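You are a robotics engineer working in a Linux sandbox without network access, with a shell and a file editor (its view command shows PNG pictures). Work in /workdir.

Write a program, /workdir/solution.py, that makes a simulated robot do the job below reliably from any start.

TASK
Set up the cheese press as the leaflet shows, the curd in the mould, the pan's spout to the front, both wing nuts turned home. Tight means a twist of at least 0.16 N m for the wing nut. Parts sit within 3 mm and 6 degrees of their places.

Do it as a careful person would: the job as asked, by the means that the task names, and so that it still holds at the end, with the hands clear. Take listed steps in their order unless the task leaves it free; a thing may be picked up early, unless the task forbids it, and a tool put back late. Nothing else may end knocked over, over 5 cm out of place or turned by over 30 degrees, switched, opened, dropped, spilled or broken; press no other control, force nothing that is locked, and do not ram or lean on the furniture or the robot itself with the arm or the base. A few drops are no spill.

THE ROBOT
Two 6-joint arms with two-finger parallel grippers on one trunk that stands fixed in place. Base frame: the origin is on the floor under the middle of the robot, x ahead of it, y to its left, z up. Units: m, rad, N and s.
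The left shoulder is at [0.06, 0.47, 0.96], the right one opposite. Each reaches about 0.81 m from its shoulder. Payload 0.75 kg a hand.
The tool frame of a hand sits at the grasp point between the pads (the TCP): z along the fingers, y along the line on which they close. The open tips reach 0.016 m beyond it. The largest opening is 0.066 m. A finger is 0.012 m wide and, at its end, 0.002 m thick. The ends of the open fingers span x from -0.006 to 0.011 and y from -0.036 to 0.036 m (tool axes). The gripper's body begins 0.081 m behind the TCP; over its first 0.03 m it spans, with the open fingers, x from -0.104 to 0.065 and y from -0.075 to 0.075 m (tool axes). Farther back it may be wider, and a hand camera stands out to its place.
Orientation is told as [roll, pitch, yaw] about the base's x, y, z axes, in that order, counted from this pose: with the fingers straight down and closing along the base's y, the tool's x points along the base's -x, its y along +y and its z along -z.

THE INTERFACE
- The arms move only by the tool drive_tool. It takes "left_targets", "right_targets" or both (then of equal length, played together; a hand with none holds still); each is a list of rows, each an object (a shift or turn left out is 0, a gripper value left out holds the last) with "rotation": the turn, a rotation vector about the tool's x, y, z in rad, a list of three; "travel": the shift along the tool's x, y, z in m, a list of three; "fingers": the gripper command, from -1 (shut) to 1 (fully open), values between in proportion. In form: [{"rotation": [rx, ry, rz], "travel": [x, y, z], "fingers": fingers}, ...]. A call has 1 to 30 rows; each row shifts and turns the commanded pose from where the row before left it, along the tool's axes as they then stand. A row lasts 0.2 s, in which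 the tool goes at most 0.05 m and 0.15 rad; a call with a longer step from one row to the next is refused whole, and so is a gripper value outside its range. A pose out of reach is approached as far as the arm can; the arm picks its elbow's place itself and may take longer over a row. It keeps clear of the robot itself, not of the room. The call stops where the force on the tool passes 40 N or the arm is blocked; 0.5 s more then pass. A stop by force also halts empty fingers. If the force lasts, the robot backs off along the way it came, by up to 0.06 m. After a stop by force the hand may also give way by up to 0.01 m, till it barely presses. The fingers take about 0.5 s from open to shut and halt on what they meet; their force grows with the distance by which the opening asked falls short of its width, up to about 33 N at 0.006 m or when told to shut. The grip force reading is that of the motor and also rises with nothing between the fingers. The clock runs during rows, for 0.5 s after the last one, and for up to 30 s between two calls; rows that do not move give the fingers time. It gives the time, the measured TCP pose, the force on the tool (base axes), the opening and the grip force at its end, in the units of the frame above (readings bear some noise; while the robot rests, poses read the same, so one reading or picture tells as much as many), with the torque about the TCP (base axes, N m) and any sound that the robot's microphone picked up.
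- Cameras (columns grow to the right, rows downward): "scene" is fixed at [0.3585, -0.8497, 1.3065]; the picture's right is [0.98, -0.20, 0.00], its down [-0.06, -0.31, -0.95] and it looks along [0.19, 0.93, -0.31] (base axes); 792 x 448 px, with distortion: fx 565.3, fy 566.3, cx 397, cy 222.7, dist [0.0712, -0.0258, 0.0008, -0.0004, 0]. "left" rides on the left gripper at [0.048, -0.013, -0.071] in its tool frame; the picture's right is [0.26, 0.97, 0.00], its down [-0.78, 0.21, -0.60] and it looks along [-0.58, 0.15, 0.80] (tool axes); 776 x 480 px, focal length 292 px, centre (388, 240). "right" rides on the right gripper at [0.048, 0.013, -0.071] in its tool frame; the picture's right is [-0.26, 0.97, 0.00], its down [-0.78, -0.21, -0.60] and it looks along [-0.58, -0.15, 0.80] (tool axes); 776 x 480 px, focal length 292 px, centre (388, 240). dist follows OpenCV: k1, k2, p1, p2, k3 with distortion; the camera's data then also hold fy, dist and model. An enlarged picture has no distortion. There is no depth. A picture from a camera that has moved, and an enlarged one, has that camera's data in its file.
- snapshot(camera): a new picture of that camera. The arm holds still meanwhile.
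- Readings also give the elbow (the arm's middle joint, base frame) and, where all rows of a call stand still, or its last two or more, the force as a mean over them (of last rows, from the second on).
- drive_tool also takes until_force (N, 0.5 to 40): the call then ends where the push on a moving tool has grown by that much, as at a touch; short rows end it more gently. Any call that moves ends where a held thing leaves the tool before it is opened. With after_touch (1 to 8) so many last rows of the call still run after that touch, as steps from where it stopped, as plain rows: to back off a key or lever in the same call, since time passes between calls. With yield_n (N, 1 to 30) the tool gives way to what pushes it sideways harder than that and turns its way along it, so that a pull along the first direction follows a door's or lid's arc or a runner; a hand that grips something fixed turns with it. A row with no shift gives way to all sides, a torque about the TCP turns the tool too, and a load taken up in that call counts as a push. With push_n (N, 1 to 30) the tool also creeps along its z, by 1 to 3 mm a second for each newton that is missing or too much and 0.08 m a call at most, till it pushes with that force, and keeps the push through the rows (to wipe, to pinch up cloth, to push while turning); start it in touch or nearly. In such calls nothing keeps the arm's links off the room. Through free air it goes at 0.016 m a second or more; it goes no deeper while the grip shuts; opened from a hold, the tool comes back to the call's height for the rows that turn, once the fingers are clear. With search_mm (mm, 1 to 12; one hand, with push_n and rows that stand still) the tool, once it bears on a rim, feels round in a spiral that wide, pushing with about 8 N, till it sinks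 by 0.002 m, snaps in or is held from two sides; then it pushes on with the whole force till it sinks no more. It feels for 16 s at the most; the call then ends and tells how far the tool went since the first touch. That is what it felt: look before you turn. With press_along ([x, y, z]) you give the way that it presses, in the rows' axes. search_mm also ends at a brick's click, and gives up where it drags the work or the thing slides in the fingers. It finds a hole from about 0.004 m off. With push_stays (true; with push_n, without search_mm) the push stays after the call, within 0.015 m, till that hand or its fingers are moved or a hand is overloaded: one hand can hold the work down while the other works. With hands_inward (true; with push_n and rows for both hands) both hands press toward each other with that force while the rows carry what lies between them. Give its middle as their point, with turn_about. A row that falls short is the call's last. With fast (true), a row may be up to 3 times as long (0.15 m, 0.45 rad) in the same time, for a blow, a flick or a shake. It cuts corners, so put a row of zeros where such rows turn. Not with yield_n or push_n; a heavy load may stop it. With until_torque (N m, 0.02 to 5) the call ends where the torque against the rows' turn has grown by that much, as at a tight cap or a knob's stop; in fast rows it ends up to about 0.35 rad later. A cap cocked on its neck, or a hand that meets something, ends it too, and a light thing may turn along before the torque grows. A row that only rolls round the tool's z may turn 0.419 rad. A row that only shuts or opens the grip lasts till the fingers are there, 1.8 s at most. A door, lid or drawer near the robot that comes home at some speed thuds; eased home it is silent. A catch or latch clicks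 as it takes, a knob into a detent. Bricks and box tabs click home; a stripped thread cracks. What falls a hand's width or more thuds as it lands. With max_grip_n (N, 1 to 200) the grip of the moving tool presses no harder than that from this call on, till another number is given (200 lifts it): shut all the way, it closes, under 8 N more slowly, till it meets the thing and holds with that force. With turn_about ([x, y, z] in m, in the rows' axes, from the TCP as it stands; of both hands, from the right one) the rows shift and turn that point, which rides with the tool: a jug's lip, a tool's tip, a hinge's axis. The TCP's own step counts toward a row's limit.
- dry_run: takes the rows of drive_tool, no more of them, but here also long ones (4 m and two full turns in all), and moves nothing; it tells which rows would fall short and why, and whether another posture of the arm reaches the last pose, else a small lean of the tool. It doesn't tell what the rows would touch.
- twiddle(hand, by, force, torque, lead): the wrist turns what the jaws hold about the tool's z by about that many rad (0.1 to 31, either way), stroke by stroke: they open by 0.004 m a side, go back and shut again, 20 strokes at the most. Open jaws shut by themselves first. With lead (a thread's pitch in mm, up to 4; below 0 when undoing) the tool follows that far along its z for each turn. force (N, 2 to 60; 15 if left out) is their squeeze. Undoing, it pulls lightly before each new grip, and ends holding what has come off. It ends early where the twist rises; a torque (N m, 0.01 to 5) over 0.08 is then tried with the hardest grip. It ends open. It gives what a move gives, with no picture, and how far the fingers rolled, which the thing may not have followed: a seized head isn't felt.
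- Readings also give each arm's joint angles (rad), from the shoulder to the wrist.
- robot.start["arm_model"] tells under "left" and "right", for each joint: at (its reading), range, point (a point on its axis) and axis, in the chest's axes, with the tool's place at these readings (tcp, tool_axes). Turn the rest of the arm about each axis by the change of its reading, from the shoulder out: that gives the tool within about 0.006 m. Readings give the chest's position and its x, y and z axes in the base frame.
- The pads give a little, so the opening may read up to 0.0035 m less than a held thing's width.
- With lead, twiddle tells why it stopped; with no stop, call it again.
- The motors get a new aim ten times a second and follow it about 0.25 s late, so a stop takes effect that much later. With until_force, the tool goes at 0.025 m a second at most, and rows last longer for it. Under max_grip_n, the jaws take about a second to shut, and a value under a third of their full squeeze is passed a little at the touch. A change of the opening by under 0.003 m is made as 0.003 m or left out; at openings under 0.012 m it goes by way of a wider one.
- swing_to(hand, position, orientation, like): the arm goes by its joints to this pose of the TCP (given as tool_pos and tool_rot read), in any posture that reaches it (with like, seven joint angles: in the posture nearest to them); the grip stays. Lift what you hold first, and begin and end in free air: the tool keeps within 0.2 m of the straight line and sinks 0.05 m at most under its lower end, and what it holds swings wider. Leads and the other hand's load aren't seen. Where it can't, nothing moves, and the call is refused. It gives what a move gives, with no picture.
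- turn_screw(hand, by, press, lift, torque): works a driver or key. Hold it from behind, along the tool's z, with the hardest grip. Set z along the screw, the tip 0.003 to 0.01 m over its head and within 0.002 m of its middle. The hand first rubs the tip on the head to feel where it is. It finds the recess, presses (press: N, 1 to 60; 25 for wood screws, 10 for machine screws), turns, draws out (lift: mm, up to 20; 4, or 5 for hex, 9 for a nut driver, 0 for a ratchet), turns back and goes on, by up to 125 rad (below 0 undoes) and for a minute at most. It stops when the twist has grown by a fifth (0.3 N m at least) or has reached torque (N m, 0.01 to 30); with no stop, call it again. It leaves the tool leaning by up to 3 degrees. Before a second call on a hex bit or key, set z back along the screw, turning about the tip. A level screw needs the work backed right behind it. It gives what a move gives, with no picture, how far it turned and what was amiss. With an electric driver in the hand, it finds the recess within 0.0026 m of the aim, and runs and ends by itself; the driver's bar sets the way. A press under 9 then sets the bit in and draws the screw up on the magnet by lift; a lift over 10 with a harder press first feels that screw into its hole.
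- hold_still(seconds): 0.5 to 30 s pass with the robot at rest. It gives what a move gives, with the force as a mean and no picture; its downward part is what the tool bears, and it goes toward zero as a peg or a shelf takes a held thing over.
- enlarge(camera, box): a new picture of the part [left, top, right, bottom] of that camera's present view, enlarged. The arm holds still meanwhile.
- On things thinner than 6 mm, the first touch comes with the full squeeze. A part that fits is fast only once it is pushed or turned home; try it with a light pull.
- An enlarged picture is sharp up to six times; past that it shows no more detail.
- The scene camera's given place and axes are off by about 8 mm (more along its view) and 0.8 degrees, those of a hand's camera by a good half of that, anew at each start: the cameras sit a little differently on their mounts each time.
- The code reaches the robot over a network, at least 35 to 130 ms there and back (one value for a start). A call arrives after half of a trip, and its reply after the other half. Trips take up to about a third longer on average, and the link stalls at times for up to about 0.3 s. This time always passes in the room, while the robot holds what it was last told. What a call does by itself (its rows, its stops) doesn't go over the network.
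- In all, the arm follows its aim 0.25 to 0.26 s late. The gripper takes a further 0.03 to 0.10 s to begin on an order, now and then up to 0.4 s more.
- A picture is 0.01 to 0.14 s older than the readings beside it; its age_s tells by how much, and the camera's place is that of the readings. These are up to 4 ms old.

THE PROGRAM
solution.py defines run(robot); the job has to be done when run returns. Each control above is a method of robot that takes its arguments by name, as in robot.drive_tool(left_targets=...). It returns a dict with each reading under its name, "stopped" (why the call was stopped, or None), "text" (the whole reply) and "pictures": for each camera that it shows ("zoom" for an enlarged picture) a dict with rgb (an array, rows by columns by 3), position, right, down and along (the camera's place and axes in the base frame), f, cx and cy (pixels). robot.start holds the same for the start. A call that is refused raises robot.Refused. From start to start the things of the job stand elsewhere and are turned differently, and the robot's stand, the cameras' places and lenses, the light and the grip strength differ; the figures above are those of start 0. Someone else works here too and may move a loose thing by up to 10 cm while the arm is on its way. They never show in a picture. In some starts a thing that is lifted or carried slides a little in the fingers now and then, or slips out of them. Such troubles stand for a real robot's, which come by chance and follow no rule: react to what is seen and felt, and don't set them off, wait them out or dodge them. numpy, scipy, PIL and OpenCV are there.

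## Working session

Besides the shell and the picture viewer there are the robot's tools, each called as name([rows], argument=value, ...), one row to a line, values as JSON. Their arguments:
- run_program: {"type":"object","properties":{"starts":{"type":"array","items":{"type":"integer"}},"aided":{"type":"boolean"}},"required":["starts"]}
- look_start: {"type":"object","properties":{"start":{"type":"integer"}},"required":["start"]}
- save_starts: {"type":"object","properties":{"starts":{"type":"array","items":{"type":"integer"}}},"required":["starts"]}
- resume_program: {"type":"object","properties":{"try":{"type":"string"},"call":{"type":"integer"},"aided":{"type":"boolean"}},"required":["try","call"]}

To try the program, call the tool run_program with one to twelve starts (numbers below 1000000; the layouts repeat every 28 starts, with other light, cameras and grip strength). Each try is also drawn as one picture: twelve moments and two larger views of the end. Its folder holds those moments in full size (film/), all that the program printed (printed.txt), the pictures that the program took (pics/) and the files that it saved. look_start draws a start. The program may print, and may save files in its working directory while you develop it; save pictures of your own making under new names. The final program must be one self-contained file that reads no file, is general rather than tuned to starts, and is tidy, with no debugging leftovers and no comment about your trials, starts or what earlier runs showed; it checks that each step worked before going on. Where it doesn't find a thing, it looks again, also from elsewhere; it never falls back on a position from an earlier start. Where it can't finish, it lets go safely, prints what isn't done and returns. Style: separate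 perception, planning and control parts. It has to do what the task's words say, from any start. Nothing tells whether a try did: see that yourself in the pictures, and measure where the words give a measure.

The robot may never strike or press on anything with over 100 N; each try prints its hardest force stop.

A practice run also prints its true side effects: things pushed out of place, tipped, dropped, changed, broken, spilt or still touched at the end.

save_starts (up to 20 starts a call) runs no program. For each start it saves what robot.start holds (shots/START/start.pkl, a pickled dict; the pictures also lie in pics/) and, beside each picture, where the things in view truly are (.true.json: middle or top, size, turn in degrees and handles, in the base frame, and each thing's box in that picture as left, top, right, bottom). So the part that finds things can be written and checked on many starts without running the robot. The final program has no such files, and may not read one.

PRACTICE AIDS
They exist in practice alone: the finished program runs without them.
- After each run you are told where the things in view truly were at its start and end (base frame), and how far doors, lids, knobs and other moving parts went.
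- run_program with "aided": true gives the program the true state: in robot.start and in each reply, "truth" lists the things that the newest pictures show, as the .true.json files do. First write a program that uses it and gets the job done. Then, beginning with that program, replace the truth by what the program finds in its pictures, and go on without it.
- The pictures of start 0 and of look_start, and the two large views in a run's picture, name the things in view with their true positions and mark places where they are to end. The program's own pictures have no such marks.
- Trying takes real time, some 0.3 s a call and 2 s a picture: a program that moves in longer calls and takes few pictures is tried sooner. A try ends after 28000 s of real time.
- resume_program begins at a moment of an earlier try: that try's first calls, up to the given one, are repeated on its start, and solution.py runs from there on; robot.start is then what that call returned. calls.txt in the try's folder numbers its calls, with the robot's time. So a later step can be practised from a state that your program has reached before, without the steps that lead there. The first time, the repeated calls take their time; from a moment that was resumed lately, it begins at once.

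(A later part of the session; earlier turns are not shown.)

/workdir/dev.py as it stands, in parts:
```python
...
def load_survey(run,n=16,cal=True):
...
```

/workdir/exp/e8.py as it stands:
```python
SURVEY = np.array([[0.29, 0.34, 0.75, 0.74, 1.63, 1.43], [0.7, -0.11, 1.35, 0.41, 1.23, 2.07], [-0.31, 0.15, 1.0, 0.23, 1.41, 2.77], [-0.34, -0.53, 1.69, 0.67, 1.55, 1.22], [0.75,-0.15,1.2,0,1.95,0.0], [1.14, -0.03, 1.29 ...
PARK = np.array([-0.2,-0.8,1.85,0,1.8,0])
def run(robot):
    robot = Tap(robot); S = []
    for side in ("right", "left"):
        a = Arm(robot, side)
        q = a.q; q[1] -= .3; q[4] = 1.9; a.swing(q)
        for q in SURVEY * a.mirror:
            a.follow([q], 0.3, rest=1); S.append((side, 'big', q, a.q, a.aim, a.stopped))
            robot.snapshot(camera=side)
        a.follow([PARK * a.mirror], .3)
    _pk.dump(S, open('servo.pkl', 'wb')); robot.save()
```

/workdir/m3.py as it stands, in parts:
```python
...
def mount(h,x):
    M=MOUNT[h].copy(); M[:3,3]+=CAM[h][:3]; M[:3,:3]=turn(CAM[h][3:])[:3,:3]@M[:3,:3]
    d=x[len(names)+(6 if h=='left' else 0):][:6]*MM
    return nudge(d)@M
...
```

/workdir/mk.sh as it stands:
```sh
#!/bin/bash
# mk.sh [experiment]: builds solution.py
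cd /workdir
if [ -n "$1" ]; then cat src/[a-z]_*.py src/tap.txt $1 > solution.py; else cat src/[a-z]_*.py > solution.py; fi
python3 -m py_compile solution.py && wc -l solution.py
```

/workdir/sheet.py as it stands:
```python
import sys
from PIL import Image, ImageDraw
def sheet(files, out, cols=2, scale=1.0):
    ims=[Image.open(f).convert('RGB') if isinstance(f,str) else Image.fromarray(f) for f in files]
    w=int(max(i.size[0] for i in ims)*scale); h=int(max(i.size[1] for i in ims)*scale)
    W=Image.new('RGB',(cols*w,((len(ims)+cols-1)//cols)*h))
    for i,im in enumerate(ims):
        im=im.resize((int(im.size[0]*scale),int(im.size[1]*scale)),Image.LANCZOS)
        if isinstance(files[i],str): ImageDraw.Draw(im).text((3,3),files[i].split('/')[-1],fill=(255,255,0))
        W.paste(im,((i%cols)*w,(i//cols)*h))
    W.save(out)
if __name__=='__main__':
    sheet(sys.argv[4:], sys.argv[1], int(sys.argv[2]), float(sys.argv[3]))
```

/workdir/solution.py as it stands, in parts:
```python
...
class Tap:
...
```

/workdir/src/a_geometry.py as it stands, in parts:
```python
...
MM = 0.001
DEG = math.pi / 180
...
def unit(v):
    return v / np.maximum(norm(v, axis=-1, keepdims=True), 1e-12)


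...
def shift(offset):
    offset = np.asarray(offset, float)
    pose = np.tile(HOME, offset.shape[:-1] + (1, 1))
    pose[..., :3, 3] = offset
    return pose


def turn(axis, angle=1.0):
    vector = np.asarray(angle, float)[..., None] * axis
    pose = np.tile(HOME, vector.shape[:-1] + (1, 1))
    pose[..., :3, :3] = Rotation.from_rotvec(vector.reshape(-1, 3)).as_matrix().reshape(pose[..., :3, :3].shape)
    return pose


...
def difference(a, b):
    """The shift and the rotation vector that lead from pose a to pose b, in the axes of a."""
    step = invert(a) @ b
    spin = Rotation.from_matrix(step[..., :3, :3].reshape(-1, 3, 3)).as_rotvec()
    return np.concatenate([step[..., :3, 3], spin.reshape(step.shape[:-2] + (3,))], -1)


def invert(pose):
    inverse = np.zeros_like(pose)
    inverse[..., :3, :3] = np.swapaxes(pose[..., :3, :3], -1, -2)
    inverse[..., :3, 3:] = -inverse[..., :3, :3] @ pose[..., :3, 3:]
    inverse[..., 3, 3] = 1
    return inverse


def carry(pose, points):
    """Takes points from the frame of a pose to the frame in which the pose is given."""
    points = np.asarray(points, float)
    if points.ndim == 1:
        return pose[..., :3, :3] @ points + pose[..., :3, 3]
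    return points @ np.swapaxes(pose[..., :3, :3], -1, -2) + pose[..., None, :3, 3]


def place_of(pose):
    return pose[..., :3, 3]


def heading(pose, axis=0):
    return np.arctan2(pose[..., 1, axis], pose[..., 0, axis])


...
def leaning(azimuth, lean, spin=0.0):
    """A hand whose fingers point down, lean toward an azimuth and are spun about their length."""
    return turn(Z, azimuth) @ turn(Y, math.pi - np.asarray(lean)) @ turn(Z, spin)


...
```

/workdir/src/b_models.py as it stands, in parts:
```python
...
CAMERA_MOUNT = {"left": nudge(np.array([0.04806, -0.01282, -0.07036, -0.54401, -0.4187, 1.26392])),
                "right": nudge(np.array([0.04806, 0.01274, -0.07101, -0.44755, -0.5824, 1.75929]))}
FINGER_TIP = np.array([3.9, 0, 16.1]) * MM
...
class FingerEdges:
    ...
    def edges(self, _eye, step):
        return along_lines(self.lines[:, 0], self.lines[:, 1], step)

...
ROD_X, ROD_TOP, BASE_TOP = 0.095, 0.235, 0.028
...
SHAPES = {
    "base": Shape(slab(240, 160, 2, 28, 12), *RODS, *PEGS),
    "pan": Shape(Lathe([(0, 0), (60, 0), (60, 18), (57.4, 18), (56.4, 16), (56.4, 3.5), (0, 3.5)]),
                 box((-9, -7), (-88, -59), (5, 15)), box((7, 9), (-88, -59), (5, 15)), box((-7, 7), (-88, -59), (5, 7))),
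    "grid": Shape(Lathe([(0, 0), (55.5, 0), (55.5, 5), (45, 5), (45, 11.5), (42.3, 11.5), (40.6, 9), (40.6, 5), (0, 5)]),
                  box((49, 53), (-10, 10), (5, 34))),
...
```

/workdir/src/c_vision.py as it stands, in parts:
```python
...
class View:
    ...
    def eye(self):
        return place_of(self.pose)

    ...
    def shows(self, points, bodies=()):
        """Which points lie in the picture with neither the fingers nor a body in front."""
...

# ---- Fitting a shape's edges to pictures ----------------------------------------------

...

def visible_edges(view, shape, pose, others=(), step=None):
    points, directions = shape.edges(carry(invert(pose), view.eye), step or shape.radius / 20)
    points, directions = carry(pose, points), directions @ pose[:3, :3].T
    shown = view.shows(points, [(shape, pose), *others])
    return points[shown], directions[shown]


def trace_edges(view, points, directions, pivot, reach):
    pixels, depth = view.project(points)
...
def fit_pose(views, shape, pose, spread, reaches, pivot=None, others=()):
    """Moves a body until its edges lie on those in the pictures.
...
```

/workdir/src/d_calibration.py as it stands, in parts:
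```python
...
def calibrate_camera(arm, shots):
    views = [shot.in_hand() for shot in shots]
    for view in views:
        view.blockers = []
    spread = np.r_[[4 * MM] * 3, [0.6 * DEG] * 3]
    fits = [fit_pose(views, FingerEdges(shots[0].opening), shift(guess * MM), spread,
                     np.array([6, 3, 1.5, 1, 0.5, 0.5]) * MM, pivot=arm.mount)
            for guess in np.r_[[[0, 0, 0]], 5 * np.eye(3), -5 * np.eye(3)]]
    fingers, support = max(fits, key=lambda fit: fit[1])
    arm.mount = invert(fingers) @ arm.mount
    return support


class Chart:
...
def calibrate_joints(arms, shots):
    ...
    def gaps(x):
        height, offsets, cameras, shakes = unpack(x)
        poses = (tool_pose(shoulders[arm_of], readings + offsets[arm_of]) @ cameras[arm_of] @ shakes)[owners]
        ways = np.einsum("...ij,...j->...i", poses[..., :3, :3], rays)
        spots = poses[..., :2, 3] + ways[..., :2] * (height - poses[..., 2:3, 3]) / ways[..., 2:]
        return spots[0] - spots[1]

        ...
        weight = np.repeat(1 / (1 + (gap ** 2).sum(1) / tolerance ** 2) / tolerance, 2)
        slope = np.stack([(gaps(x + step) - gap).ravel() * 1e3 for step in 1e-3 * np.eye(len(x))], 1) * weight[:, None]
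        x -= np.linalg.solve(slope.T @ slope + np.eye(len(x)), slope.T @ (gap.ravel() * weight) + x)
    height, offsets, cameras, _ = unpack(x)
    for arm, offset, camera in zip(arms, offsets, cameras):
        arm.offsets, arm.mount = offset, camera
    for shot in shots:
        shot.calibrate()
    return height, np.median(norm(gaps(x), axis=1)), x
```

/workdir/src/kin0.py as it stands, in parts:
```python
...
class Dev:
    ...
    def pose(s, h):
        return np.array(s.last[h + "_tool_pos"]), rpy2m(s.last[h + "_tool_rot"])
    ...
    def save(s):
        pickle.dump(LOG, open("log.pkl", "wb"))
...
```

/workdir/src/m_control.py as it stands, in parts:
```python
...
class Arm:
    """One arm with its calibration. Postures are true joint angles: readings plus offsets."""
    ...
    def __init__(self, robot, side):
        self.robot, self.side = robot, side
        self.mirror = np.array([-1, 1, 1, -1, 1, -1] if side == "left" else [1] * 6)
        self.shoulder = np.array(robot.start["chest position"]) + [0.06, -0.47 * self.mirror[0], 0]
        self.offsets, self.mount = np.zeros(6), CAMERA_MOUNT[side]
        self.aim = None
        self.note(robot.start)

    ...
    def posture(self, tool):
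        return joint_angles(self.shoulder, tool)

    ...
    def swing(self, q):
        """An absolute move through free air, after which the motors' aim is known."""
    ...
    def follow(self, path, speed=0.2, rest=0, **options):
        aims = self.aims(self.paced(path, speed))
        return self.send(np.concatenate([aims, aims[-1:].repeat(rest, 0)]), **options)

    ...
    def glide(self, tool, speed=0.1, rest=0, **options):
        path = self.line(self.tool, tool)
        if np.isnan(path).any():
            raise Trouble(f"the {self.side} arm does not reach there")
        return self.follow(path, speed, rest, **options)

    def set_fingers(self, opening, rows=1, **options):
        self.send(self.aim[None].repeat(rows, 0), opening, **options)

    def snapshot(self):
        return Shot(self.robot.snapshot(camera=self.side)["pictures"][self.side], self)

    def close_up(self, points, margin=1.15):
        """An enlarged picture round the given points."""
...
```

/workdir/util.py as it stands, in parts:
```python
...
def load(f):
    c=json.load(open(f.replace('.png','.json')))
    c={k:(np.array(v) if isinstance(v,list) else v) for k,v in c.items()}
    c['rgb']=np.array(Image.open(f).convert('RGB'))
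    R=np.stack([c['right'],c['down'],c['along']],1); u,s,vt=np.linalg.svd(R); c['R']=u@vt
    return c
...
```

run_program(starts=[6,7,8,9,10,11,12,13,14,15,16])

```text
start 6: the program ran to its end; ended at 51 s after 36 calls; force stops 0; side effects: none; picture: runs/013_start6/film.png
truly, at the start (base frame, m): press base middle [0.574, 0.165, 1.032], turned 179.0 degrees; drip pan middle [0.505, 0.604, 0.934], turned 170.0 degrees; draining grid middle [0.537, 0.345, 0.942], turned -76.0 degrees; cheese mould middle [0.37, 0.432, 0.962], turned -102.0 degrees; wrapped curd middle [0.383, 0.547, 0.952], turned -102.0 degrees; follower disc middle [0.388, 0.709, 0.936], turned -138.0 degrees; pusher block middle [0.418, 0.097, 0.933], turned 3.0 degrees; pressure bar middle [0.524, -0.118, 0.935], turned -89.0 degrees; press spring middle [0.517, -0.288, 0.945], turned -89.0 degrees; spring washer middle [0.473, -0.165, 0.935], turned -90.0 degrees; press spring middle [0.581, -0.184, 0.945], turned -71.0 degrees; spring washer middle [0.473, -0.23, 0.935], turned -90.0 degrees; wing nut middle [0.382, -0.009, 0.934], turned 1.0 degrees; wing nut middle [0.388, -0.22, 0.937], turned -90.0 degrees; press parts board middle [0.473, -0.145, 0.928], turned -90.0 degrees; dairy board middle [0.463, 0.515, 0.92], turned -102.0 degrees
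truly, at the end (base frame, m): press base middle [0.574, 0.165, 1.032], turned 179.0 degrees; drip pan middle [0.505, 0.604, 0.934], turned 170.0 degrees; draining grid middle [0.537, 0.345, 0.942], turned -76.0 degrees; cheese mould middle [0.37, 0.432, 0.962], turned -102.0 degrees; wrapped curd middle [0.383, 0.547, 0.952], turned -102.0 degrees; follower disc middle [0.388, 0.709, 0.936], turned -138.0 degrees; pusher block middle [0.418, 0.097, 0.933], turned 3.0 degrees; pressure bar middle [0.524, -0.118, 0.935], turned -89.0 degrees; press spring middle [0.517, -0.288, 0.945], turned -89.0 degrees; spring washer middle [0.473, -0.165, 0.935], turned -90.0 degrees; press spring middle [0.581, -0.184, 0.945], turned -71.0 degrees; spring washer middle [0.473, -0.23, 0.935], turned -90.0 degrees; wing nut middle [0.382, -0.009, 0.934], turned 1.0 degrees; wing nut middle [0.388, -0.22, 0.937], turned -90.0 degrees; dairy board middle [0.463, 0.515, 0.92], turned -102.0 degrees
truly, parts that move: baking cabinet left drawer slides from 0 (shut) to 424 (open) mm: 0 at the start, 0 to 0 on the way, 0 at the end; citrus press lever turns from 0 (shut) to 112 (open) degrees: -0 at the start, -0 to -0 on the way, -0 at the end

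start 7: the program ran to its end; ended at 48 s after 36 calls; force stops 0; side effects: none; picture: runs/013_start7/film.png
truly, at the start (base frame, m): press base middle [0.441, -0.012, 1.032], turned -6.0 degrees; drip pan middle [0.509, 0.42, 0.934], turned -88.0 degrees; draining grid middle [0.591, 0.206, 0.942], turned -139.0 degrees; cheese mould middle [0.404, 0.254, 0.962], turned 10.0 degrees; wrapped curd middle [0.378, 0.346, 0.952], turned -88.0 degrees; follower disc middle [0.315, 0.443, 0.937], turned -53.0 degrees; pusher block middle [0.33, -0.301, 0.957], turned 152.0 degrees; pressure bar middle [0.549, -0.325, 0.935], turned -87.0 degrees; press spring middle [0.318, -0.388, 0.935], turned -135.0 degrees; spring washer middle [0.465, -0.349, 0.935], turned -87.0 degrees; press spring middle [0.459, -0.173, 0.945], turned -163.0 degrees; spring washer middle [0.468, -0.414, 0.935], turned -87.0 degrees; wing nut middle [0.378, -0.313, 0.937], turned -87.0 degrees; wing nut middle [0.404, -0.489, 0.934], turned 21.0 degrees; press parts board middle [0.464, -0.329, 0.928], turned -87.0 degrees; dairy board middle [0.464, 0.333, 0.92], turned -88.0 degrees
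truly, at the end (base frame, m): press base middle [0.441, -0.012, 1.032], turned -6.0 degrees; drip pan middle [0.509, 0.42, 0.934], turned -88.0 degrees; draining grid middle [0.591, 0.206, 0.942], turned -139.0 degrees; cheese mould middle [0.404, 0.254, 0.962], turned 10.0 degrees; follower disc middle [0.315, 0.443, 0.937], turned -53.0 degrees; pusher block middle [0.33, -0.301, 0.957], turned 152.0 degrees; pressure bar middle [0.549, -0.325, 0.935], turned -87.0 degrees; press spring middle [0.318, -0.388, 0.935], turned -135.0 degrees; spring washer middle [0.465, -0.349, 0.935], turned -87.0 degrees; press spring middle [0.459, -0.173, 0.945], turned -163.0 degrees; spring washer middle [0.468, -0.414, 0.935], turned -87.0 degrees; wing nut middle [0.378, -0.313, 0.937], turned -87.0 degrees; wing nut middle [0.404, -0.489, 0.934], turned 21.0 degrees; press parts board middle [0.464, -0.329, 0.928], turned -87.0 degrees; dairy board middle [0.464, 0.333, 0.92], turned -88.0 degrees
truly, parts that move: jar cabinet right drawer slides from 0 (shut) to 424 (open) mm: 0 at the start, 0 to 0 on the way, 0 at the end

start 8: the program ran to its end; ended at 48 s after 36 calls; force stops 0; side effects: none; picture: runs/013_start8/film.png
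truly, at the start (base frame, m): press base middle [0.481, 0.123, 1.032], turned -88.0 degrees; drip pan middle [0.576, 0.537, 0.934], turned 152.0 degrees; draining grid middle [0.586, 0.342, 0.942], turned 101.0 degrees; cheese mould middle [0.386, 0.379, 0.962], turned -103.0 degrees; wrapped curd middle [0.402, 0.493, 0.952], turned -103.0 degrees; follower disc middle [0.432, 0.609, 0.939], turned 115.0 degrees; pusher block middle [0.417, -0.102, 0.957], turned 169.0 degrees; pressure bar middle [0.541, -0.158, 0.935], turned 84.0 degrees; press spring middle [0.398, -0.308, 0.945], turned 58.0 degrees; spring washer middle [0.449, -0.21, 0.935], turned -95.0 degrees; press spring middle [0.609, -0.184, 0.923], turned -98.0 degrees; spring washer middle [0.443, -0.274, 0.935], turned -95.0 degrees; wing nut middle [0.358, -0.158, 0.934], turned 175.0 degrees; wing nut middle [0.326, -0.297, 0.934], turned -153.0 degrees; press parts board middle [0.45, -0.19, 0.928], turned -95.0 degrees; dairy board middle [0.481, 0.459, 0.92], turned -103.0 degrees
truly, at the end (base frame, m): press base middle [0.481, 0.123, 1.032], turned -88.0 degrees; drip pan middle [0.576, 0.537, 0.934], turned 152.0 degrees; draining grid middle [0.586, 0.342, 0.942], turned 101.0 degrees; cheese mould middle [0.386, 0.379, 0.962], turned -103.0 degrees; wrapped curd middle [0.402, 0.493, 0.952], turned -103.0 degrees; follower disc middle [0.432, 0.609, 0.939], turned 115.0 degrees; pusher block middle [0.417, -0.102, 0.957], turned 169.0 degrees; pressure bar middle [0.541, -0.158, 0.935], turned 84.0 degrees; press spring middle [0.398, -0.308, 0.945], turned 58.0 degrees; spring washer middle [0.449, -0.21, 0.935], turned -95.0 degrees; press spring middle [0.609, -0.184, 0.923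], turned -98.0 degrees; spring washer middle [0.443, -0.274, 0.935], turned -95.0 degrees; wing nut middle [0.358, -0.158, 0.934], turned 175.0 degrees; wing nut middle [0.326, -0.297, 0.934], turned -153.0 degrees; dairy board middle [0.481, 0.459, 0.92], turned -103.0 degrees
truly, parts that move: baking cabinet left drawer slides from 0 (shut) to 424 (open) mm: 0 at the start, 0 to 0 on the way, 0 at the end; citrus press lever turns from 0 (shut) to 112 (open) degrees: -0 at the start, -0 to -0 on the way, -0 at the end

start 9: the program ran to its end; ended at 48 s after 36 calls; force stops 0; side effects: none; picture: runs/013_start9/film.png
truly, at the start (base frame, m): press base middle [0.451, 0.134, 1.032], turned 153.0 degrees; drip pan middle [0.507, 0.552, 0.934], turned -9.0 degrees; draining grid middle [0.512, 0.367, 0.942], turned -21.0 degrees; cheese mould middle [0.372, 0.365, 0.962], turned -89.0 degrees; wrapped curd middle [0.359, 0.48, 0.952], turned -89.0 degrees; follower disc middle [0.314, 0.613, 0.939], turned -82.0 degrees; pusher block middle [0.402, -0.086, 0.957], turned 103.0 degrees; pressure bar middle [0.551, -0.242, 0.935], turned 83.0 degrees; press spring middle [0.48, -0.369, 0.935], turned -165.0 degrees; spring washer middle [0.443, -0.197, 0.935], turned -92.0 degrees; press spring middle [0.314, -0.213, 0.945], turned -121.0 degrees; spring washer middle [0.44, -0.262, 0.935], turned -92.0 degrees; wing nut middle [0.36, -0.153, 0.937], turned -92.0 degrees; wing nut middle [0.338, -0.317, 0.934], turned 49.0 degrees; press parts board middle [0.444, -0.177, 0.928], turned -92.0 degrees; dairy board middle [0.445, 0.467, 0.92], turned -89.0 degrees
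truly, at the end (base frame, m): press base middle [0.451, 0.134, 1.032], turned 153.0 degrees; drip pan middle [0.507, 0.552, 0.934], turned -9.0 degrees; draining grid middle [0.512, 0.367, 0.942], turned -21.0 degrees; cheese mould middle [0.372, 0.365, 0.962], turned -89.0 degrees; wrapped curd middle [0.359, 0.48, 0.952], turned -89.0 degrees; follower disc middle [0.314, 0.613, 0.939], turned -82.0 degrees; pusher block middle [0.402, -0.086, 0.957], turned 103.0 degrees; pressure bar middle [0.551, -0.242, 0.935], turned 83.0 degrees; press spring middle [0.48, -0.369, 0.935], turned -165.0 degrees; spring washer middle [0.443, -0.197, 0.935], turned -92.0 degrees; press spring middle [0.314, -0.213, 0.945], turned -121.0 degrees; spring washer middle [0.44, -0.262, 0.935], turned -92.0 degrees; wing nut middle [0.36, -0.153, 0.937], turned -92.0 degrees; wing nut middle [0.338, -0.317, 0.934], turned 49.0 degrees; dairy board middle [0.445, 0.467, 0.92], turned -89.0 degrees
truly, parts that move: citrus press lever turns from 0 (shut) to 112 (open) degrees: -0 at the start, -0 to -0 on the way, -0 at the end; baking cabinet left drawer slides from 0 (shut) to 424 (open) mm: 0 at the start, 0 to 0 on the way, 0 at the end

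start 10: the program ran to its end; ended at 52 s after 36 calls; force stops 0; side effects: none; picture: runs/013_start10/film.png
truly, at the start (base frame, m): press base middle [0.478, 0.166, 1.032], turned -154.0 degrees; drip pan middle [0.508, 0.572, 0.934], turned -94.0 degrees; draining grid middle [0.575, 0.391, 0.942], turned -127.0 degrees; cheese mould middle [0.371, 0.397, 0.962], turned -94.0 degrees; wrapped curd middle [0.342, 0.517, 0.952], turned 19.0 degrees; follower disc middle [0.36, 0.676, 0.936], turned -14.0 degrees; pusher block middle [0.557, -0.288, 0.957], turned 167.0 degrees; pressure bar middle [0.585, -0.138, 0.935], turned 90.0 degrees; press spring middle [0.348, -0.02, 0.935], turned 150.0 degrees; spring washer middle [0.46, -0.215, 0.935], turned -90.0 degrees; press spring middle [0.436, -0.175, 0.945], turned 5.0 degrees; spring washer middle [0.46, -0.28, 0.935], turned -90.0 degrees; wing nut middle [0.36, -0.163, 0.934], turned 54.0 degrees; wing nut middle [0.353, -0.372, 0.925], turned -85.0 degrees; press parts board middle [0.46, -0.195, 0.928], turned -90.0 degrees; dairy board middle [0.453, 0.491, 0.92], turned -94.0 degrees
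truly, at the end (base frame, m): press base middle [0.478, 0.166, 1.032], turned -154.0 degrees; drip pan middle [0.508, 0.572, 0.934], turned -94.0 degrees; draining grid middle [0.575, 0.391, 0.942], turned -127.0 degrees; cheese mould middle [0.371, 0.397, 0.962], turned -94.0 degrees; wrapped curd middle [0.342, 0.517, 0.952], turned 19.0 degrees; follower disc middle [0.36, 0.676, 0.936], turned -14.0 degrees; pusher block middle [0.557, -0.288, 0.957], turned 167.0 degrees; pressure bar middle [0.585, -0.138, 0.935], turned 90.0 degrees; press spring middle [0.348, -0.02, 0.935], turned 150.0 degrees; spring washer middle [0.46, -0.215, 0.935], turned -90.0 degrees; press spring middle [0.436, -0.175, 0.945], turned 5.0 degrees; spring washer middle [0.46, -0.28, 0.935], turned -90.0 degrees; wing nut middle [0.36, -0.163, 0.934], turned 54.0 degrees; wing nut middle [0.353, -0.372, 0.925], turned -85.0 degrees; dairy board middle [0.453, 0.491, 0.92], turned -94.0 degrees
truly, parts that move: jar cabinet right drawer slides from 0 (shut) to 424 (open) mm: 0 at the start, 0 to 0 on the way, 0 at the end; citrus press lever turns from 0 (shut) to 112 (open) degrees: -0 at the start, -0 to -0 on the way, -0 at the end

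start 11: the program ran to its end; ended at 52 s after 36 calls; force stops 0; side effects: none; picture: runs/013_start11/film.png
truly, at the start (base frame, m): press base middle [0.524, 0.097, 1.032], turned 31.0 degrees; drip pan middle [0.558, 0.5, 0.934], turned -90.0 degrees; draining grid middle [0.664, 0.334, 0.939], turned 178.0 degrees; cheese mould middle [0.435, 0.315, 0.962], turned -90.0 degrees; wrapped curd middle [0.403, 0.442, 0.952], turned 114.0 degrees; follower disc middle [0.424, 0.591, 0.936], turned -152.0 degrees; pusher block middle [0.407, -0.115, 0.957], turned -149.0 degrees; pressure bar middle [0.624, -0.242, 0.935], turned 83.0 degrees; press spring middle [0.524, -0.076, 0.945], turned 136.0 degrees; spring washer middle [0.511, -0.246, 0.935], turned -91.0 degrees; press spring middle [0.405, -0.397, 0.935], turned -44.0 degrees; spring washer middle [0.51, -0.311, 0.935], turned -91.0 degrees; wing nut middle [0.447, -0.228, 0.934], turned -44.0 degrees; wing nut middle [0.432, -0.344, 0.934], turned -124.0 degrees; press parts board middle [0.512, -0.226, 0.928], turned -91.0 degrees
truly, at the end (base frame, m): press base middle [0.524, 0.097, 1.032], turned 31.0 degrees; drip pan middle [0.558, 0.5, 0.934], turned -90.0 degrees; draining grid middle [0.664, 0.334, 0.939], turned 178.0 degrees; cheese mould middle [0.435, 0.315, 0.962], turned -90.0 degrees; wrapped curd middle [0.403, 0.442, 0.952], turned 114.0 degrees; follower disc middle [0.424, 0.591, 0.936], turned -152.0 degrees; pusher block middle [0.407, -0.115, 0.957], turned -149.0 degrees; pressure bar middle [0.624, -0.242, 0.935], turned 83.0 degrees; press spring middle [0.524, -0.076, 0.945], turned 136.0 degrees; spring washer middle [0.511, -0.246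, 0.935], turned -91.0 degrees; press spring middle [0.405, -0.397, 0.935], turned -44.0 degrees; spring washer middle [0.51, -0.311, 0.935], turned -91.0 degrees; wing nut middle [0.447, -0.228, 0.934], turned -44.0 degrees; wing nut middle [0.432, -0.344, 0.934], turned -124.0 degrees; dairy board middle [0.51, 0.415, 0.92], turned -90.0 degrees
truly, parts that move: citrus press lever turns from 0 (shut) to 112 (open) degrees: -0 at the start, -0 to -0 on the way, -0 at the end; baking cabinet left drawer slides from 0 (shut) to 424 (open) mm: 0 at the start, 0 to 0 on the way, 0 at the end

start 12: the program ran to its end; ended at 49 s after 36 calls; force stops 0; side effects: none; picture: runs/013_start12/film.png
truly, at the start (base frame, m): press base middle [0.517, -0.046, 1.032], turned -1.0 degrees; drip pan middle [0.57, 0.369, 0.934], turned -12.0 degrees; draining grid middle [0.523, 0.199, 0.942], turned -4.0 degrees; cheese mould middle [0.392, 0.203, 0.962], turned -99.0 degrees; wrapped curd middle [0.378, 0.332, 0.952], turned 92.0 degrees; follower disc middle [0.394, 0.475, 0.937], turned 86.0 degrees; pusher block middle [0.425, -0.205, 0.957], turned 72.0 degrees; pressure bar middle [0.537, -0.452, 0.935], turned 95.0 degrees; press spring middle [0.313, -0.372, 0.945], turned 125.0 degrees; spring washer middle [0.443, -0.368, 0.935], turned -92.0 degrees; press spring middle [0.36, -0.215, 0.945], turned -136.0 degrees; spring washer middle [0.44, -0.433, 0.935], turned -92.0 degrees; wing nut middle [0.343, -0.313, 0.934], turned 78.0 degrees; wing nut middle [0.349, -0.442, 0.934], turned -132.0 degrees; dairy board middle [0.481, 0.29, 0.92], turned -99.0 degrees; press parts board middle [0.444, -0.348, 0.928], turned -92.0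 degrees
truly, at the end (base frame, m): press base middle [0.517, -0.046, 1.032], turned -1.0 degrees; drip pan middle [0.57, 0.369, 0.934], turned -12.0 degrees; draining grid middle [0.523, 0.199, 0.942], turned -4.0 degrees; cheese mould middle [0.392, 0.203, 0.962], turned -99.0 degrees; wrapped curd middle [0.378, 0.332, 0.952], turned 92.0 degrees; follower disc middle [0.394, 0.475, 0.937], turned 86.0 degrees; pusher block middle [0.425, -0.205, 0.957], turned 72.0 degrees; pressure bar middle [0.537, -0.452, 0.935], turned 95.0 degrees; press spring middle [0.313, -0.372, 0.945], turned 125.0 degrees; spring washer middle [0.443, -0.368, 0.935], turned -92.0 degrees; press spring middle [0.36, -0.215, 0.945], turned -136.0 degrees; spring washer middle [0.44, -0.433, 0.935], turned -92.0 degrees; wing nut middle [0.343, -0.313, 0.934], turned 78.0 degrees; wing nut middle [0.349, -0.442, 0.934], turned -132.0 degrees; press parts board middle [0.444, -0.348, 0.928], turned -92.0 degrees; dairy board middle [0.481, 0.29, 0.92], turned -99.0 degrees
truly, parts that move: jar cabinet right drawer slides from 0 (shut) to 424 (open) mm: 0 at the start, 0 to 0 on the way, 0 at the end

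start 13: the program ran to its end; ended at 51 s after 36 calls; force stops 0; side effects: none; picture: runs/013_start13/film.png
truly, at the start (base frame, m): press base middle [0.519, 0.123, 1.032], turned -68.0 degrees; drip pan middle [0.565, 0.567, 0.934], turned -98.0 degrees; draining grid middle [0.581, 0.391, 0.942], turned -78.0 degrees; cheese mould middle [0.418, 0.4, 0.962], turned -98.0 degrees; wrapped curd middle [0.404, 0.53, 0.952], turned -137.0 degrees; follower disc middle [0.409, 0.672, 0.937], turned 34.0 degrees; pusher block middle [0.377, -0.204, 0.957], turned 10.0 degrees; pressure bar middle [0.595, -0.195, 0.935], turned -90.0 degrees; press spring middle [0.431, -0.179, 0.945], turned 22.0 degrees; spring washer middle [0.51, -0.215, 0.935], turned -90.0 degrees; press spring middle [0.425, -0.078, 0.945], turned 13.0 degrees; spring washer middle [0.51, -0.28, 0.935], turned -90.0 degrees; wing nut middle [0.421, -0.274, 0.934], turned 157.0 degrees; wing nut middle [0.443, -0.37, 0.925], turned -76.0 degrees; dairy board middle [0.506, 0.489, 0.92], turned -98.0 degrees
truly, at the end (base frame, m): press base middle [0.519, 0.123, 1.032], turned -68.0 degrees; drip pan middle [0.565, 0.567, 0.934], turned -98.0 degrees; draining grid middle [0.581, 0.391, 0.942], turned -78.0 degrees; cheese mould middle [0.418, 0.4, 0.962], turned -98.0 degrees; wrapped curd middle [0.404, 0.53, 0.952], turned -137.0 degrees; follower disc middle [0.409, 0.672, 0.937], turned 34.0 degrees; pusher block middle [0.377, -0.204, 0.957], turned 10.0 degrees; pressure bar middle [0.595, -0.195, 0.935], turned -90.0 degrees; press spring middle [0.431, -0.179, 0.945], turned 22.0 degrees; spring washer middle [0.51, -0.215, 0.935], turned -90.0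 degrees; press spring middle [0.425, -0.078, 0.945], turned 13.0 degrees; spring washer middle [0.51, -0.28, 0.935], turned -90.0 degrees; wing nut middle [0.421, -0.274, 0.934], turned 157.0 degrees; wing nut middle [0.443, -0.37, 0.925], turned -76.0 degrees; dairy board middle [0.506, 0.489, 0.92], turned -98.0 degrees
truly, parts that move: citrus press lever turns from 0 (shut) to 112 (open) degrees: -0 at the start, -0 to -0 on the way, -0 at the end

start 14: the program ran to its end; ended at 52 s after 36 calls; force stops 0; side effects: none; picture: runs/013_start14/film.png
truly, at the start (base frame, m): press base middle [0.56, -0.08, 1.032], turned -90.0 degrees; drip pan middle [0.608, 0.35, 0.934], turned -90.0 degrees; draining grid middle [0.677, 0.119, 0.942], turned -98.0 degrees; cheese mould middle [0.485, 0.165, 0.962], turned -90.0 degrees; wrapped curd middle [0.475, 0.28, 0.952], turned -90.0 degrees; follower disc middle [0.467, 0.469, 0.929], turned -161.0 degrees; pusher block middle [0.7, -0.186, 0.933], turned -21.0 degrees; pressure bar middle [0.632, -0.409, 0.935], turned -89.0 degrees; press spring middle [0.513, -0.312, 0.945], turned -166.0 degrees; spring washer middle [0.547, -0.43, 0.935], turned -89.0 degrees; press spring middle [0.428, -0.224, 0.923], turned 2.0 degrees; spring washer middle [0.548, -0.495, 0.935], turned -89.0 degrees; wing nut middle [0.462, -0.392, 0.937], turned -89.0 degrees; wing nut middle [0.465, -0.56, 0.934], turned -99.0 degrees; dairy board middle [0.56, 0.265, 0.92], turned -90.0 degrees; press parts board middle [0.547, -0.41, 0.928], turned -89.0 degrees
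truly, at the end (base frame, m): press base middle [0.56, -0.08, 1.032], turned -90.0 degrees; drip pan middle [0.608, 0.35, 0.934], turned -90.0 degrees; draining grid middle [0.677, 0.119, 0.942], turned -98.0 degrees; cheese mould middle [0.485, 0.165, 0.962], turned -90.0 degrees; wrapped curd middle [0.475, 0.28, 0.952], turned -90.0 degrees; follower disc middle [0.467, 0.469, 0.929], turned -161.0 degrees; pusher block middle [0.7, -0.186, 0.933], turned -21.0 degrees; pressure bar middle [0.632, -0.409, 0.935], turned -89.0 degrees; press spring middle [0.513, -0.312, 0.945], turned -166.0 degrees; spring washer middle [0.547, -0.43, 0.935], turned -89.0 degrees; press spring middle [0.428, -0.224, 0.923], turned 2.0 degrees; spring washer middle [0.548, -0.495, 0.935], turned -89.0 degrees; wing nut middle [0.462, -0.392, 0.937], turned -89.0 degrees; wing nut middle [0.465, -0.56, 0.934], turned -99.0 degrees; press parts board middle [0.547, -0.41, 0.928], turned -89.0 degrees
truly, parts that move: jar cabinet right drawer slides from 0 (shut) to 424 (open) mm: 0 at the start, 0 to 0 on the way, 0 at the end

start 15: the program ran to its end; ended at 51 s after 36 calls; force stops 0; side effects: none; picture: runs/013_start15/film.png
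truly, at the start (base frame, m): press base middle [0.533, 0.084, 1.032], turned 17.0 degrees; drip pan middle [0.554, 0.467, 0.934], turned -92.0 degrees; draining grid middle [0.618, 0.313, 0.942], turned -174.0 degrees; cheese mould middle [0.426, 0.285, 0.962], turned -92.0 degrees; wrapped curd middle [0.419, 0.4, 0.952], turned -92.0 degrees; follower disc middle [0.391, 0.572, 0.935], turned 41.0 degrees; pusher block middle [0.501, -0.225, 0.957], turned 7.0 degrees; pressure bar middle [0.598, -0.401, 0.935], turned 73.0 degrees; press spring middle [0.366, -0.125, 0.935], turned 105.0 degrees; spring washer middle [0.51, -0.315, 0.935], turned -90.0 degrees; press spring middle [0.354, -0.328, 0.924], turned 101.0 degrees; spring washer middle [0.51, -0.38, 0.935], turned -90.0 degrees; wing nut middle [0.444, -0.193, 0.934], turned -55.0 degrees; wing nut middle [0.454, -0.355, 0.934], turned 74.0 degrees; press parts board middle [0.51, -0.295, 0.928], turned -90.0 degrees; dairy board middle [0.504, 0.383, 0.92], turned -92.0 degrees
truly, at the end (base frame, m): press base middle [0.533, 0.084, 1.032], turned 17.0 degrees; drip pan middle [0.554, 0.467, 0.934], turned -92.0 degrees; draining grid middle [0.618, 0.313, 0.942], turned -174.0 degrees; cheese mould middle [0.426, 0.285, 0.962], turned -92.0 degrees; wrapped curd middle [0.419, 0.4, 0.952], turned -92.0 degrees; follower disc middle [0.391, 0.572, 0.935], turned 41.0 degrees; pusher block middle [0.501, -0.225, 0.957], turned 7.0 degrees; pressure bar middle [0.598, -0.401, 0.935], turned 73.0 degrees; press spring middle [0.366, -0.125, 0.935], turned 105.0 degrees; spring washer middle [0.51, -0.315, 0.935], turned -90.0 degrees; press spring middle [0.354, -0.328, 0.924], turned 101.0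 degrees; wing nut middle [0.444, -0.193, 0.934], turned -55.0 degrees; wing nut middle [0.454, -0.355, 0.934], turned 74.0 degrees; dairy board middle [0.504, 0.383, 0.92], turned -92.0 degrees; press parts board middle [0.51, -0.295, 0.928], turned -90.0 degrees

start 16: the program ran to its end; ended at 51 s after 36 calls; force stops 0; side effects: none; picture: runs/013_start16/film.png
truly, at the start (base frame, m): press base middle [0.431, 0.138, 1.032], turned 49.0 degrees; drip pan middle [0.499, 0.568, 0.934], turned -94.0 degrees; draining grid middle [0.576, 0.413, 0.942], turned 160.0 degrees; cheese mould middle [0.362, 0.393, 0.962], turned -94.0 degrees; wrapped curd middle [0.361, 0.509, 0.952], turned -94.0 degrees; follower disc middle [0.321, 0.657, 0.938], turned -32.0 degrees; pusher block middle [0.398, -0.338, 0.957], turned 64.0 degrees; pressure bar middle [0.553, -0.195, 0.935], turned -90.0 degrees; press spring middle [0.309, -0.06, 0.923], turned 95.0 degrees; spring washer middle [0.468, -0.215, 0.935], turned -90.0 degrees; press spring middle [0.348, -0.172, 0.945], turned 40.0 degrees; spring washer middle [0.468, -0.28, 0.935], turned -90.0 degrees; wing nut middle [0.383, -0.176, 0.937], turned -90.0 degrees; wing nut middle [0.371, -0.243, 0.934], turned -49.0 degrees; press parts board middle [0.468, -0.195, 0.928], turned -90.0 degrees; dairy board middle [0.445, 0.487, 0.92], turned -94.0 degrees
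truly, at the end (base frame, m): press base middle [0.431, 0.138, 1.032], turned 49.0 degrees; drip pan middle [0.499, 0.568, 0.934], turned -94.0 degrees; draining grid middle [0.576, 0.413, 0.942], turned 160.0 degrees; cheese mould middle [0.362, 0.393, 0.962], turned -94.0 degrees; wrapped curd middle [0.361, 0.509, 0.952], turned -94.0 degrees; follower disc middle [0.321, 0.657, 0.938], turned -32.0 degrees; pusher block middle [0.398, -0.338, 0.957], turned 64.0 degrees; pressure bar middle [0.553, -0.195, 0.935], turned -90.0 degrees; press spring middle [0.309, -0.06, 0.923], turned 95.0 degrees; spring washer middle [0.468, -0.215, 0.935], turned -90.0 degrees; press spring middle [0.348, -0.172, 0.945], turned 40.0 degrees; spring washer middle [0.468, -0.28, 0.935], turned -90.0 degrees; wing nut middle [0.383, -0.176, 0.937], turned -90.0 degrees; wing nut middle [0.371, -0.243, 0.934], turned -49.0 degrees; dairy board middle [0.445, 0.487, 0.92], turned -94.0 degrees
truly, parts that move: jar cabinet right drawer slides from 0 (shut) to 424 (open) mm: 0 at the start, 0 to 0 on the way, 0 at the end; citrus press lever turns from 0 (shut) to 112 (open) degrees: -0 at the start, -0 to -0 on the way, -0 at the end; baking cabinet left drawer slides from 0 (shut) to 424 (open) mm: 0 at the start, 0 to 0 on the way, 0 at the end
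```

```bash
cd /workdir && cat > calall.py <<'E'
import os; os.environ['OMP_NUM_THREADS']='1'; os.environ['OPENBLAS_NUM_THREADS']='1'
exec(open('dev.py').read()); cv2.setNumThreads(1)
for r in sys.argv[1:]:
    try:
        arms,shots,h=load_survey(r); print(r,'%.4f'%h,[np.degrees(a.offsets).round(1).tolist() for a in arms.values()],[(difference(CAMERA_MOUNT[a.side],a.mount)[:3]*1e3).round(1).tolist() for a in arms.values()],flush=True)
    except Exception as e: print(r,e)
E
python3 - <<'E'
s=open('/workdir/src/d_calibration.py').read()
s=s.replace("for guess in np.r_[[[0, 0, 0]], 5 * np.eye(3), -5 * np.eye(3)]]","for guess in np.r_[[[0, 0, 0]], 5 * np.eye(3), -5 * np.eye(3), np.outer([10, -10], arm.mount[:3, 2])]]")
s=s.replace("np.median(norm(gaps(x), axis=1)), x","np.median(norm(gaps(x), axis=1))")
open('/workdir/src/d_calibration.py','w').write(s)
E
rm -f runs/010_*/cal.pkl
(python3 calall.py 013_start{7,6,8,9,10} 010_start{0,1,2} > /tmp/c1 2>&1 & python3 calall.py 013_start{11,12,13,14,15,16} 010_start{3,4,5} > /tmp/c2 2>&1; wait); cat /tmp/c1 /tmp/c2
```

```text
013_start7 0.9135 [[-0.3, 0.0, 0.1, 0.6, -0.0, 1.4], [-1.5, 0.2, 0.1, 4.1, -0.9, 1.5]] [[-0.5, -2.5, -7.0], [-1.5, -5.3, -3.4]]
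013_start6 0.9182 [[-0.3, -0.1, -0.0, 0.6, -1.6, 2.8], [1.3, -0.5, 0.1, -4.7, -2.4, -0.3]] [[0.7, -1.9, -5.8], [-1.1, -4.5, 2.5]]
013_start8 0.9153 [[-1.3, -0.1, 0.2, 0.9, 1.2, -4.5], [-0.9, -0.1, 0.1, -0.2, -3.3, -2.3]] [[-1.3, 0.0, 12.6], [-5.5, 1.6, 1.2]]
013_start9 0.9159 [[-1.0, -0.2, -0.7, 5.4, 1.1, 1.0], [-0.5, 0.3, -0.3, 4.5, 4.0, 1.3]] [[0.4, 2.3, 8.5], [-2.1, -4.6, 2.7]]
013_start10 0.9153 [[-1.1, 0.0, -0.0, 1.5, 1.5, -0.3], [-0.6, -0.2, 0.0, 0.1, -1.1, -3.2]] [[-3.3, 1.8, -5.0], [-0.4, -2.5, -11.9]]
010_start0 0.9146 [[0.3, -0.0, 0.0, 0.9, -0.7, 2.5], [0.4, 0.0, 0.2, 0.6, 1.5, -3.1]] [[-1.0, -4.0, -1.4], [-2.7, 1.3, -4.0]]
010_start1 0.9137 [[0.6, 0.1, 0.1, -2.3, -0.7, 0.9], [-0.6, 0.2, 0.1, 1.1, -1.7, 3.3]] [[-2.0, -0.1, -3.9], [-1.2, -3.5, -3.5]]
010_start2 0.9160 [[0.5, 0.1, -0.3, 0.6, -2.1, 2.1], [0.8, -0.0, -0.1, 0.1, 1.3, 2.2]] [[-0.3, 2.4, -6.5], [-2.6, 4.1, 2.5]]
013_start11 0.9154 [[0.4, 0.0, -0.0, -2.0, -0.3, -3.7], [0.2, 0.2, -0.7, -1.5, -0.7, -2.6]] [[-4.2, -0.3, 0.3], [-1.6, -0.2, -11.3]]
013_start12 0.9155 [[-0.5, 0.0, -0.1, -0.7, 0.7, -5.4], [-0.0, -0.1, -0.3, -1.6, -2.3, -3.4]] [[1.5, 5.0, 0.2], [-3.3, 0.5, 3.7]]
013_start13 0.9146 [[0.2, 0.4, -0.6, -0.3, -1.2, -3.0], [-0.4, -0.1, 0.3, 1.4, -2.3, 0.1]] [[-3.6, -7.7, 4.4], [-3.8, 0.4, 0.9]]
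013_start14 0.9161 [[-0.8, -0.0, -0.3, 0.8, 0.7, -2.3], [-1.4, 0.3, -0.5, 2.0, -2.2, -2.7]] [[4.6, -1.3, 2.5], [2.4, 3.7, 4.8]]
013_start15 0.9161 [[-0.8, -0.2, 0.1, 2.3, -0.7, -0.7], [0.4, 0.3, -0.7, -1.1, 0.2, -1.4]] [[-1.1, -6.1, 7.3], [-4.0, 1.0, 0.5]]
013_start16 0.9164 [[-0.8, -0.1, -0.3, 1.9, 0.6, 0.5], [-1.1, 0.2, -0.5, 2.6, -0.4, -1.0]] [[1.8, -5.1, -0.5], [-0.2, -3.1, -1.8]]
010_start3 0.9159 [[-0.7, -0.4, 0.3, 1.6, -0.0, -1.0], [0.2, -0.0, -0.1, -1.0, -0.1, -4.3]] [[0.7, -1.7, 0.1], [4.2, 1.2, 2.5]]
010_start4 0.9160 [[-1.0, -0.1, -0.2, 2.5, 1.8, -3.0], [-0.7, 0.0, 0.1, 1.7, 0.4, -0.6]] [[0.8, 3.4, 0.2], [1.5, 1.8, 13.4]]
010_start5 0.9147 [[0.9, -0.0, 0.3, -2.8, 1.3, 1.8], [0.5, -0.1, 0.4, -1.9, 1.1, -0.1]] [[0.1, 2.8, -7.7], [4.1, 2.5, -1.4]]
```

```bash
cd /workdir && python3 - <<'E'
s=open('/workdir/src/c_vision.py').read()
s=s.replace('''def visible_edges(view, shape, pose, others=(), step=None):
    points, directions = shape.edges(carry(invert(pose), view.eye), step or shape.radius / 20)
    points, directions = carry(pose, points), directions @ pose[:3, :3].T
    shown = view.shows(points, [(shape, pose), *others])
    return points[shown], directions[shown]
''','''def visible_edges(view, shape, pose, others=(), step=None):
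    eye = carry(invert(pose), view.eye)
    step = step or min(shape.radius / 20, max(0.1, norm(eye - shape.centre) - shape.radius) * 12 / view.focal)
    points, directions = shape.edges(eye, step)
    points, directions = carry(pose, points), directions @ pose[:3, :3].T
    shown = view.shows(points, [(shape, pose), *others])
    return points[shown], directions[shown]
''')
open('/workdir/src/c_vision.py','w').write(s)
E
cat > mkcal.py <<'E'
import glob,pickle,numpy as np
C={}
for f in sorted(glob.glob('/workdir/runs/01[03]_start*/cal.pkl')+glob.glob('/workdir/runs/sv_start*/cal.pkl')):
    s=int(f.split('start')[-1].split('/')[0]); h,c=pickle.load(open(f,'rb'))
    st=pickle.load(open(f'/workdir/shots/{s}/start.pkl','rb'))
    C[s]=(np.round(st['pictures']['scene']['position'],4).tolist(),round(float(h),5),{k:(v[0].round(5).tolist(),v[1].round(6).tolist()) for k,v in c.items()})
open('/workdir/exp/cal.txt','w').write('CAL = '+repr(C)+'''
PARK = np.array([-0.2,-0.8,1.85,0,1.8,0])
def dev_start(robot):
    s = min(CAL, key=lambda k: norm(np.array(CAL[k][0]) - robot.start['pictures']['scene']['position']))
    arms = {k: Arm(robot, k) for k in ('right', 'left')}
    for k, a in arms.items():
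        a.offsets, a.mount = map(np.array, CAL[s][2][k]); a.mount[:3,:3] = Rotation.from_matrix(a.mount[:3,:3]).as_matrix()
        q = a.q; q[1] -= .3; q[4] = 1.9; a.swing(q)
    return s, arms, CAL[s][1]
def tpose(t): return shift([*t['centre'][:2], t['foot_top_z'][0]]) @ turn(Z, t['yaw'] * DEG)
def named(robot, n): return [t for t in robot.truth_now if t['name'] == n]
def tell(robot, n, tag=''): print(tag, '#', len(robot.log), [(t['centre'], t['yaw'], t['tilt'], t['foot_top_z']) for t in named(robot, n)])
def settle(a, T, n=3, tol=.5e-3):
    for i in range(n):
        a.glide(T, .05, rest=2); e = place_of(a.tool) - place_of(T)
        if norm(e[:2]) < tol: break
    return e * 1e3
def azim(a, p): return math.atan2(p[1] - a.shoulder[1], p[0] - a.shoulder[0])
''')
E
python3 mkcal.py; sed -i 's#src/tap.txt $1#src/tap.txt exp/cal.txt $1#' mk.sh
cat > exp/e9.py <<'E'
def run(robot):
    robot = Tap(robot)
    try: main(robot)
    except Exception: _tb.print_exc(file=__import__('sys').stdout)
    robot.save()
def main(robot):
    T0 = robot.start['truth']
    s, arms, h = dev_start(robot); L, R = arms['left'], arms['right']
    th = lambda n: [t for t in T0 if t['name'] == n]
    # curd
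    C = tpose(th('wrapped curd')[0]); S = SHAPES['curd']
    G = shift([0,0,.043]) @ leaning(azim(L, place_of(C)), 33*DEG, 0) @ shift(-FINGER_TIP)
    C = shift(place_of(C))
    L.follow([L.posture(shift([0,0,.15]) @ C @ G)], .3)
    V = []
    for dz in (.08, .03):
        L.glide(shift([0,0,dz]) @ C @ G, .1, rest=2); V.append(L.close_up(carry(C, S.corners), 1.4))
        C, sup = fit_pose(V, S, C, [6e-3,6e-3,1e-3,1e-3,1e-3,0], np.array([10,5,2,1.5])*MM); print('curd', place_of(C)*1e3, sup)
    print('settle', settle(L, shift([0,0,.018]) @ C @ G))
    L.glide(C @ G, .02, rest=2); print('down err', (place_of(L.tool) - place_of(C @ G))*1e3, L.force)
    L.snapshot(); tell(robot, 'wrapped curd', 'around')
    L.set_fingers(0, max_grip_n=5); print('width', L.opening, robot.last['left_finger_force'])
    L.glide(shift([0,0,.06]) @ C @ G, .05, rest=2); print('width', L.opening, robot.last['left_finger_force'])
    L.snapshot(); tell(robot, 'wrapped curd', 'lifted')
    L.glide(C @ G, .05, rest=2); L.set_fingers(.066)
    L.glide(shift([0,0,.15]) @ C @ G, .1); L.snapshot(); tell(robot, 'wrapped curd', 'put')
    # nut
    N = tpose([t for t in th('wing nut') if t['tilt'] == 0][0]); S = SHAPES['nut']; B = tpose(th('press base')[0])
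    rod = min([carry(B, [x,0,ROD_TOP]) for x in (-ROD_X, ROD_X)], key=lambda p: norm(p - R.shoulder))
    if math.cos(heading(N, 1) - azim(R, place_of(N))) < 0: N = N @ turn(Z, math.pi)
    az = azim(R, rod)
    for lean in np.arange(20, 60, 5) * DEG:
        G = shift([0,0,.017]) @ leaning(math.pi/2, lean, 0) @ shift(-FINGER_TIP + [0,0,.002])
        q = R.posture(shift(rod + [0,0,.02]) @ turn(Z, az - math.pi/2) @ G)
        if q[2] > .5: break
    print('lean', lean/DEG, q)
    # observer
    eye = rod + .2 * unit(np.r_[(L.shoulder - rod)[:2], 0]) + [0,0,.03]
    cam = shift(eye) @ leaning(azim(L, rod), 83*DEG, -math.pi/2)
    for sp in (1, -1):
        Tc = shift(eye) @ leaning(azim(L, rod) + .1, 95*DEG, sp * math.pi/2) @ invert(L.mount); q = L.posture(Tc)
        print('obs', q, place_of(Tc))
        if abs(q[5]) < 1.5: L.follow([q], .25); break
    R.follow([R.posture(shift([0,0,.15]) @ N @ G)], .3); R.set_fingers(.058)
    V = []
    for dz in (.06, .02):
        R.glide(shift([0,0,dz]) @ N @ G, .1, rest=2); V.append(R.close_up(carry(N, S.corners), 1.5))
        N, sup = fit_pose(V, S, N, [6e-3,6e-3,1e-3,1e-3,1e-3,.03], np.array([8,4,2,1,.5])*MM); print('nut', place_of(N)*1e3, sup)
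    print('settle', settle(R, N @ G))
    R.set_fingers(0); print('width', R.opening, robot.last['right_finger_force']); H = invert(R.tool) @ N
    R.glide(shift([0,0,.26]) @ N @ G, .15)
    goal = shift(rod) @ turn(Z, az - math.pi/2)
    R.follow([R.posture(shift([0,0,.02]) @ goal @ G)], .2, rest=2)
    v = R.snapshot(); B, sup = fit_pose([v], SHAPES['base'], B, [6e-3,6e-3,1e-3,1e-3,1e-3,.02], np.array([8,4,2,1,.5])*MM); print('base', place_of(B)*1e3, sup)
    rod = min([carry(B, [x,0,ROD_TOP]) for x in (-ROD_X, ROD_X)], key=lambda p: norm(p - R.shoulder))
    goal = shift(rod) @ turn(Z, az - math.pi/2)
    print('settle', settle(R, shift([0,0,.004]) @ goal @ invert(H)))
    pts = carry(goal, S.corners); pts = np.r_[pts, [rod - [0,0,.025]]]
    R.close_up(pts); tell(robot, 'wing nut', 'hover'); L.close_up(pts); tell(robot, 'press base'); print('n', len(robot.log), 'aim', R.aim.round(5).tolist(), L.aim.round(5).tolist(), H.round(5).tolist())
E
./mk.sh exp/e9.py
```

```text
894 solution.py
```

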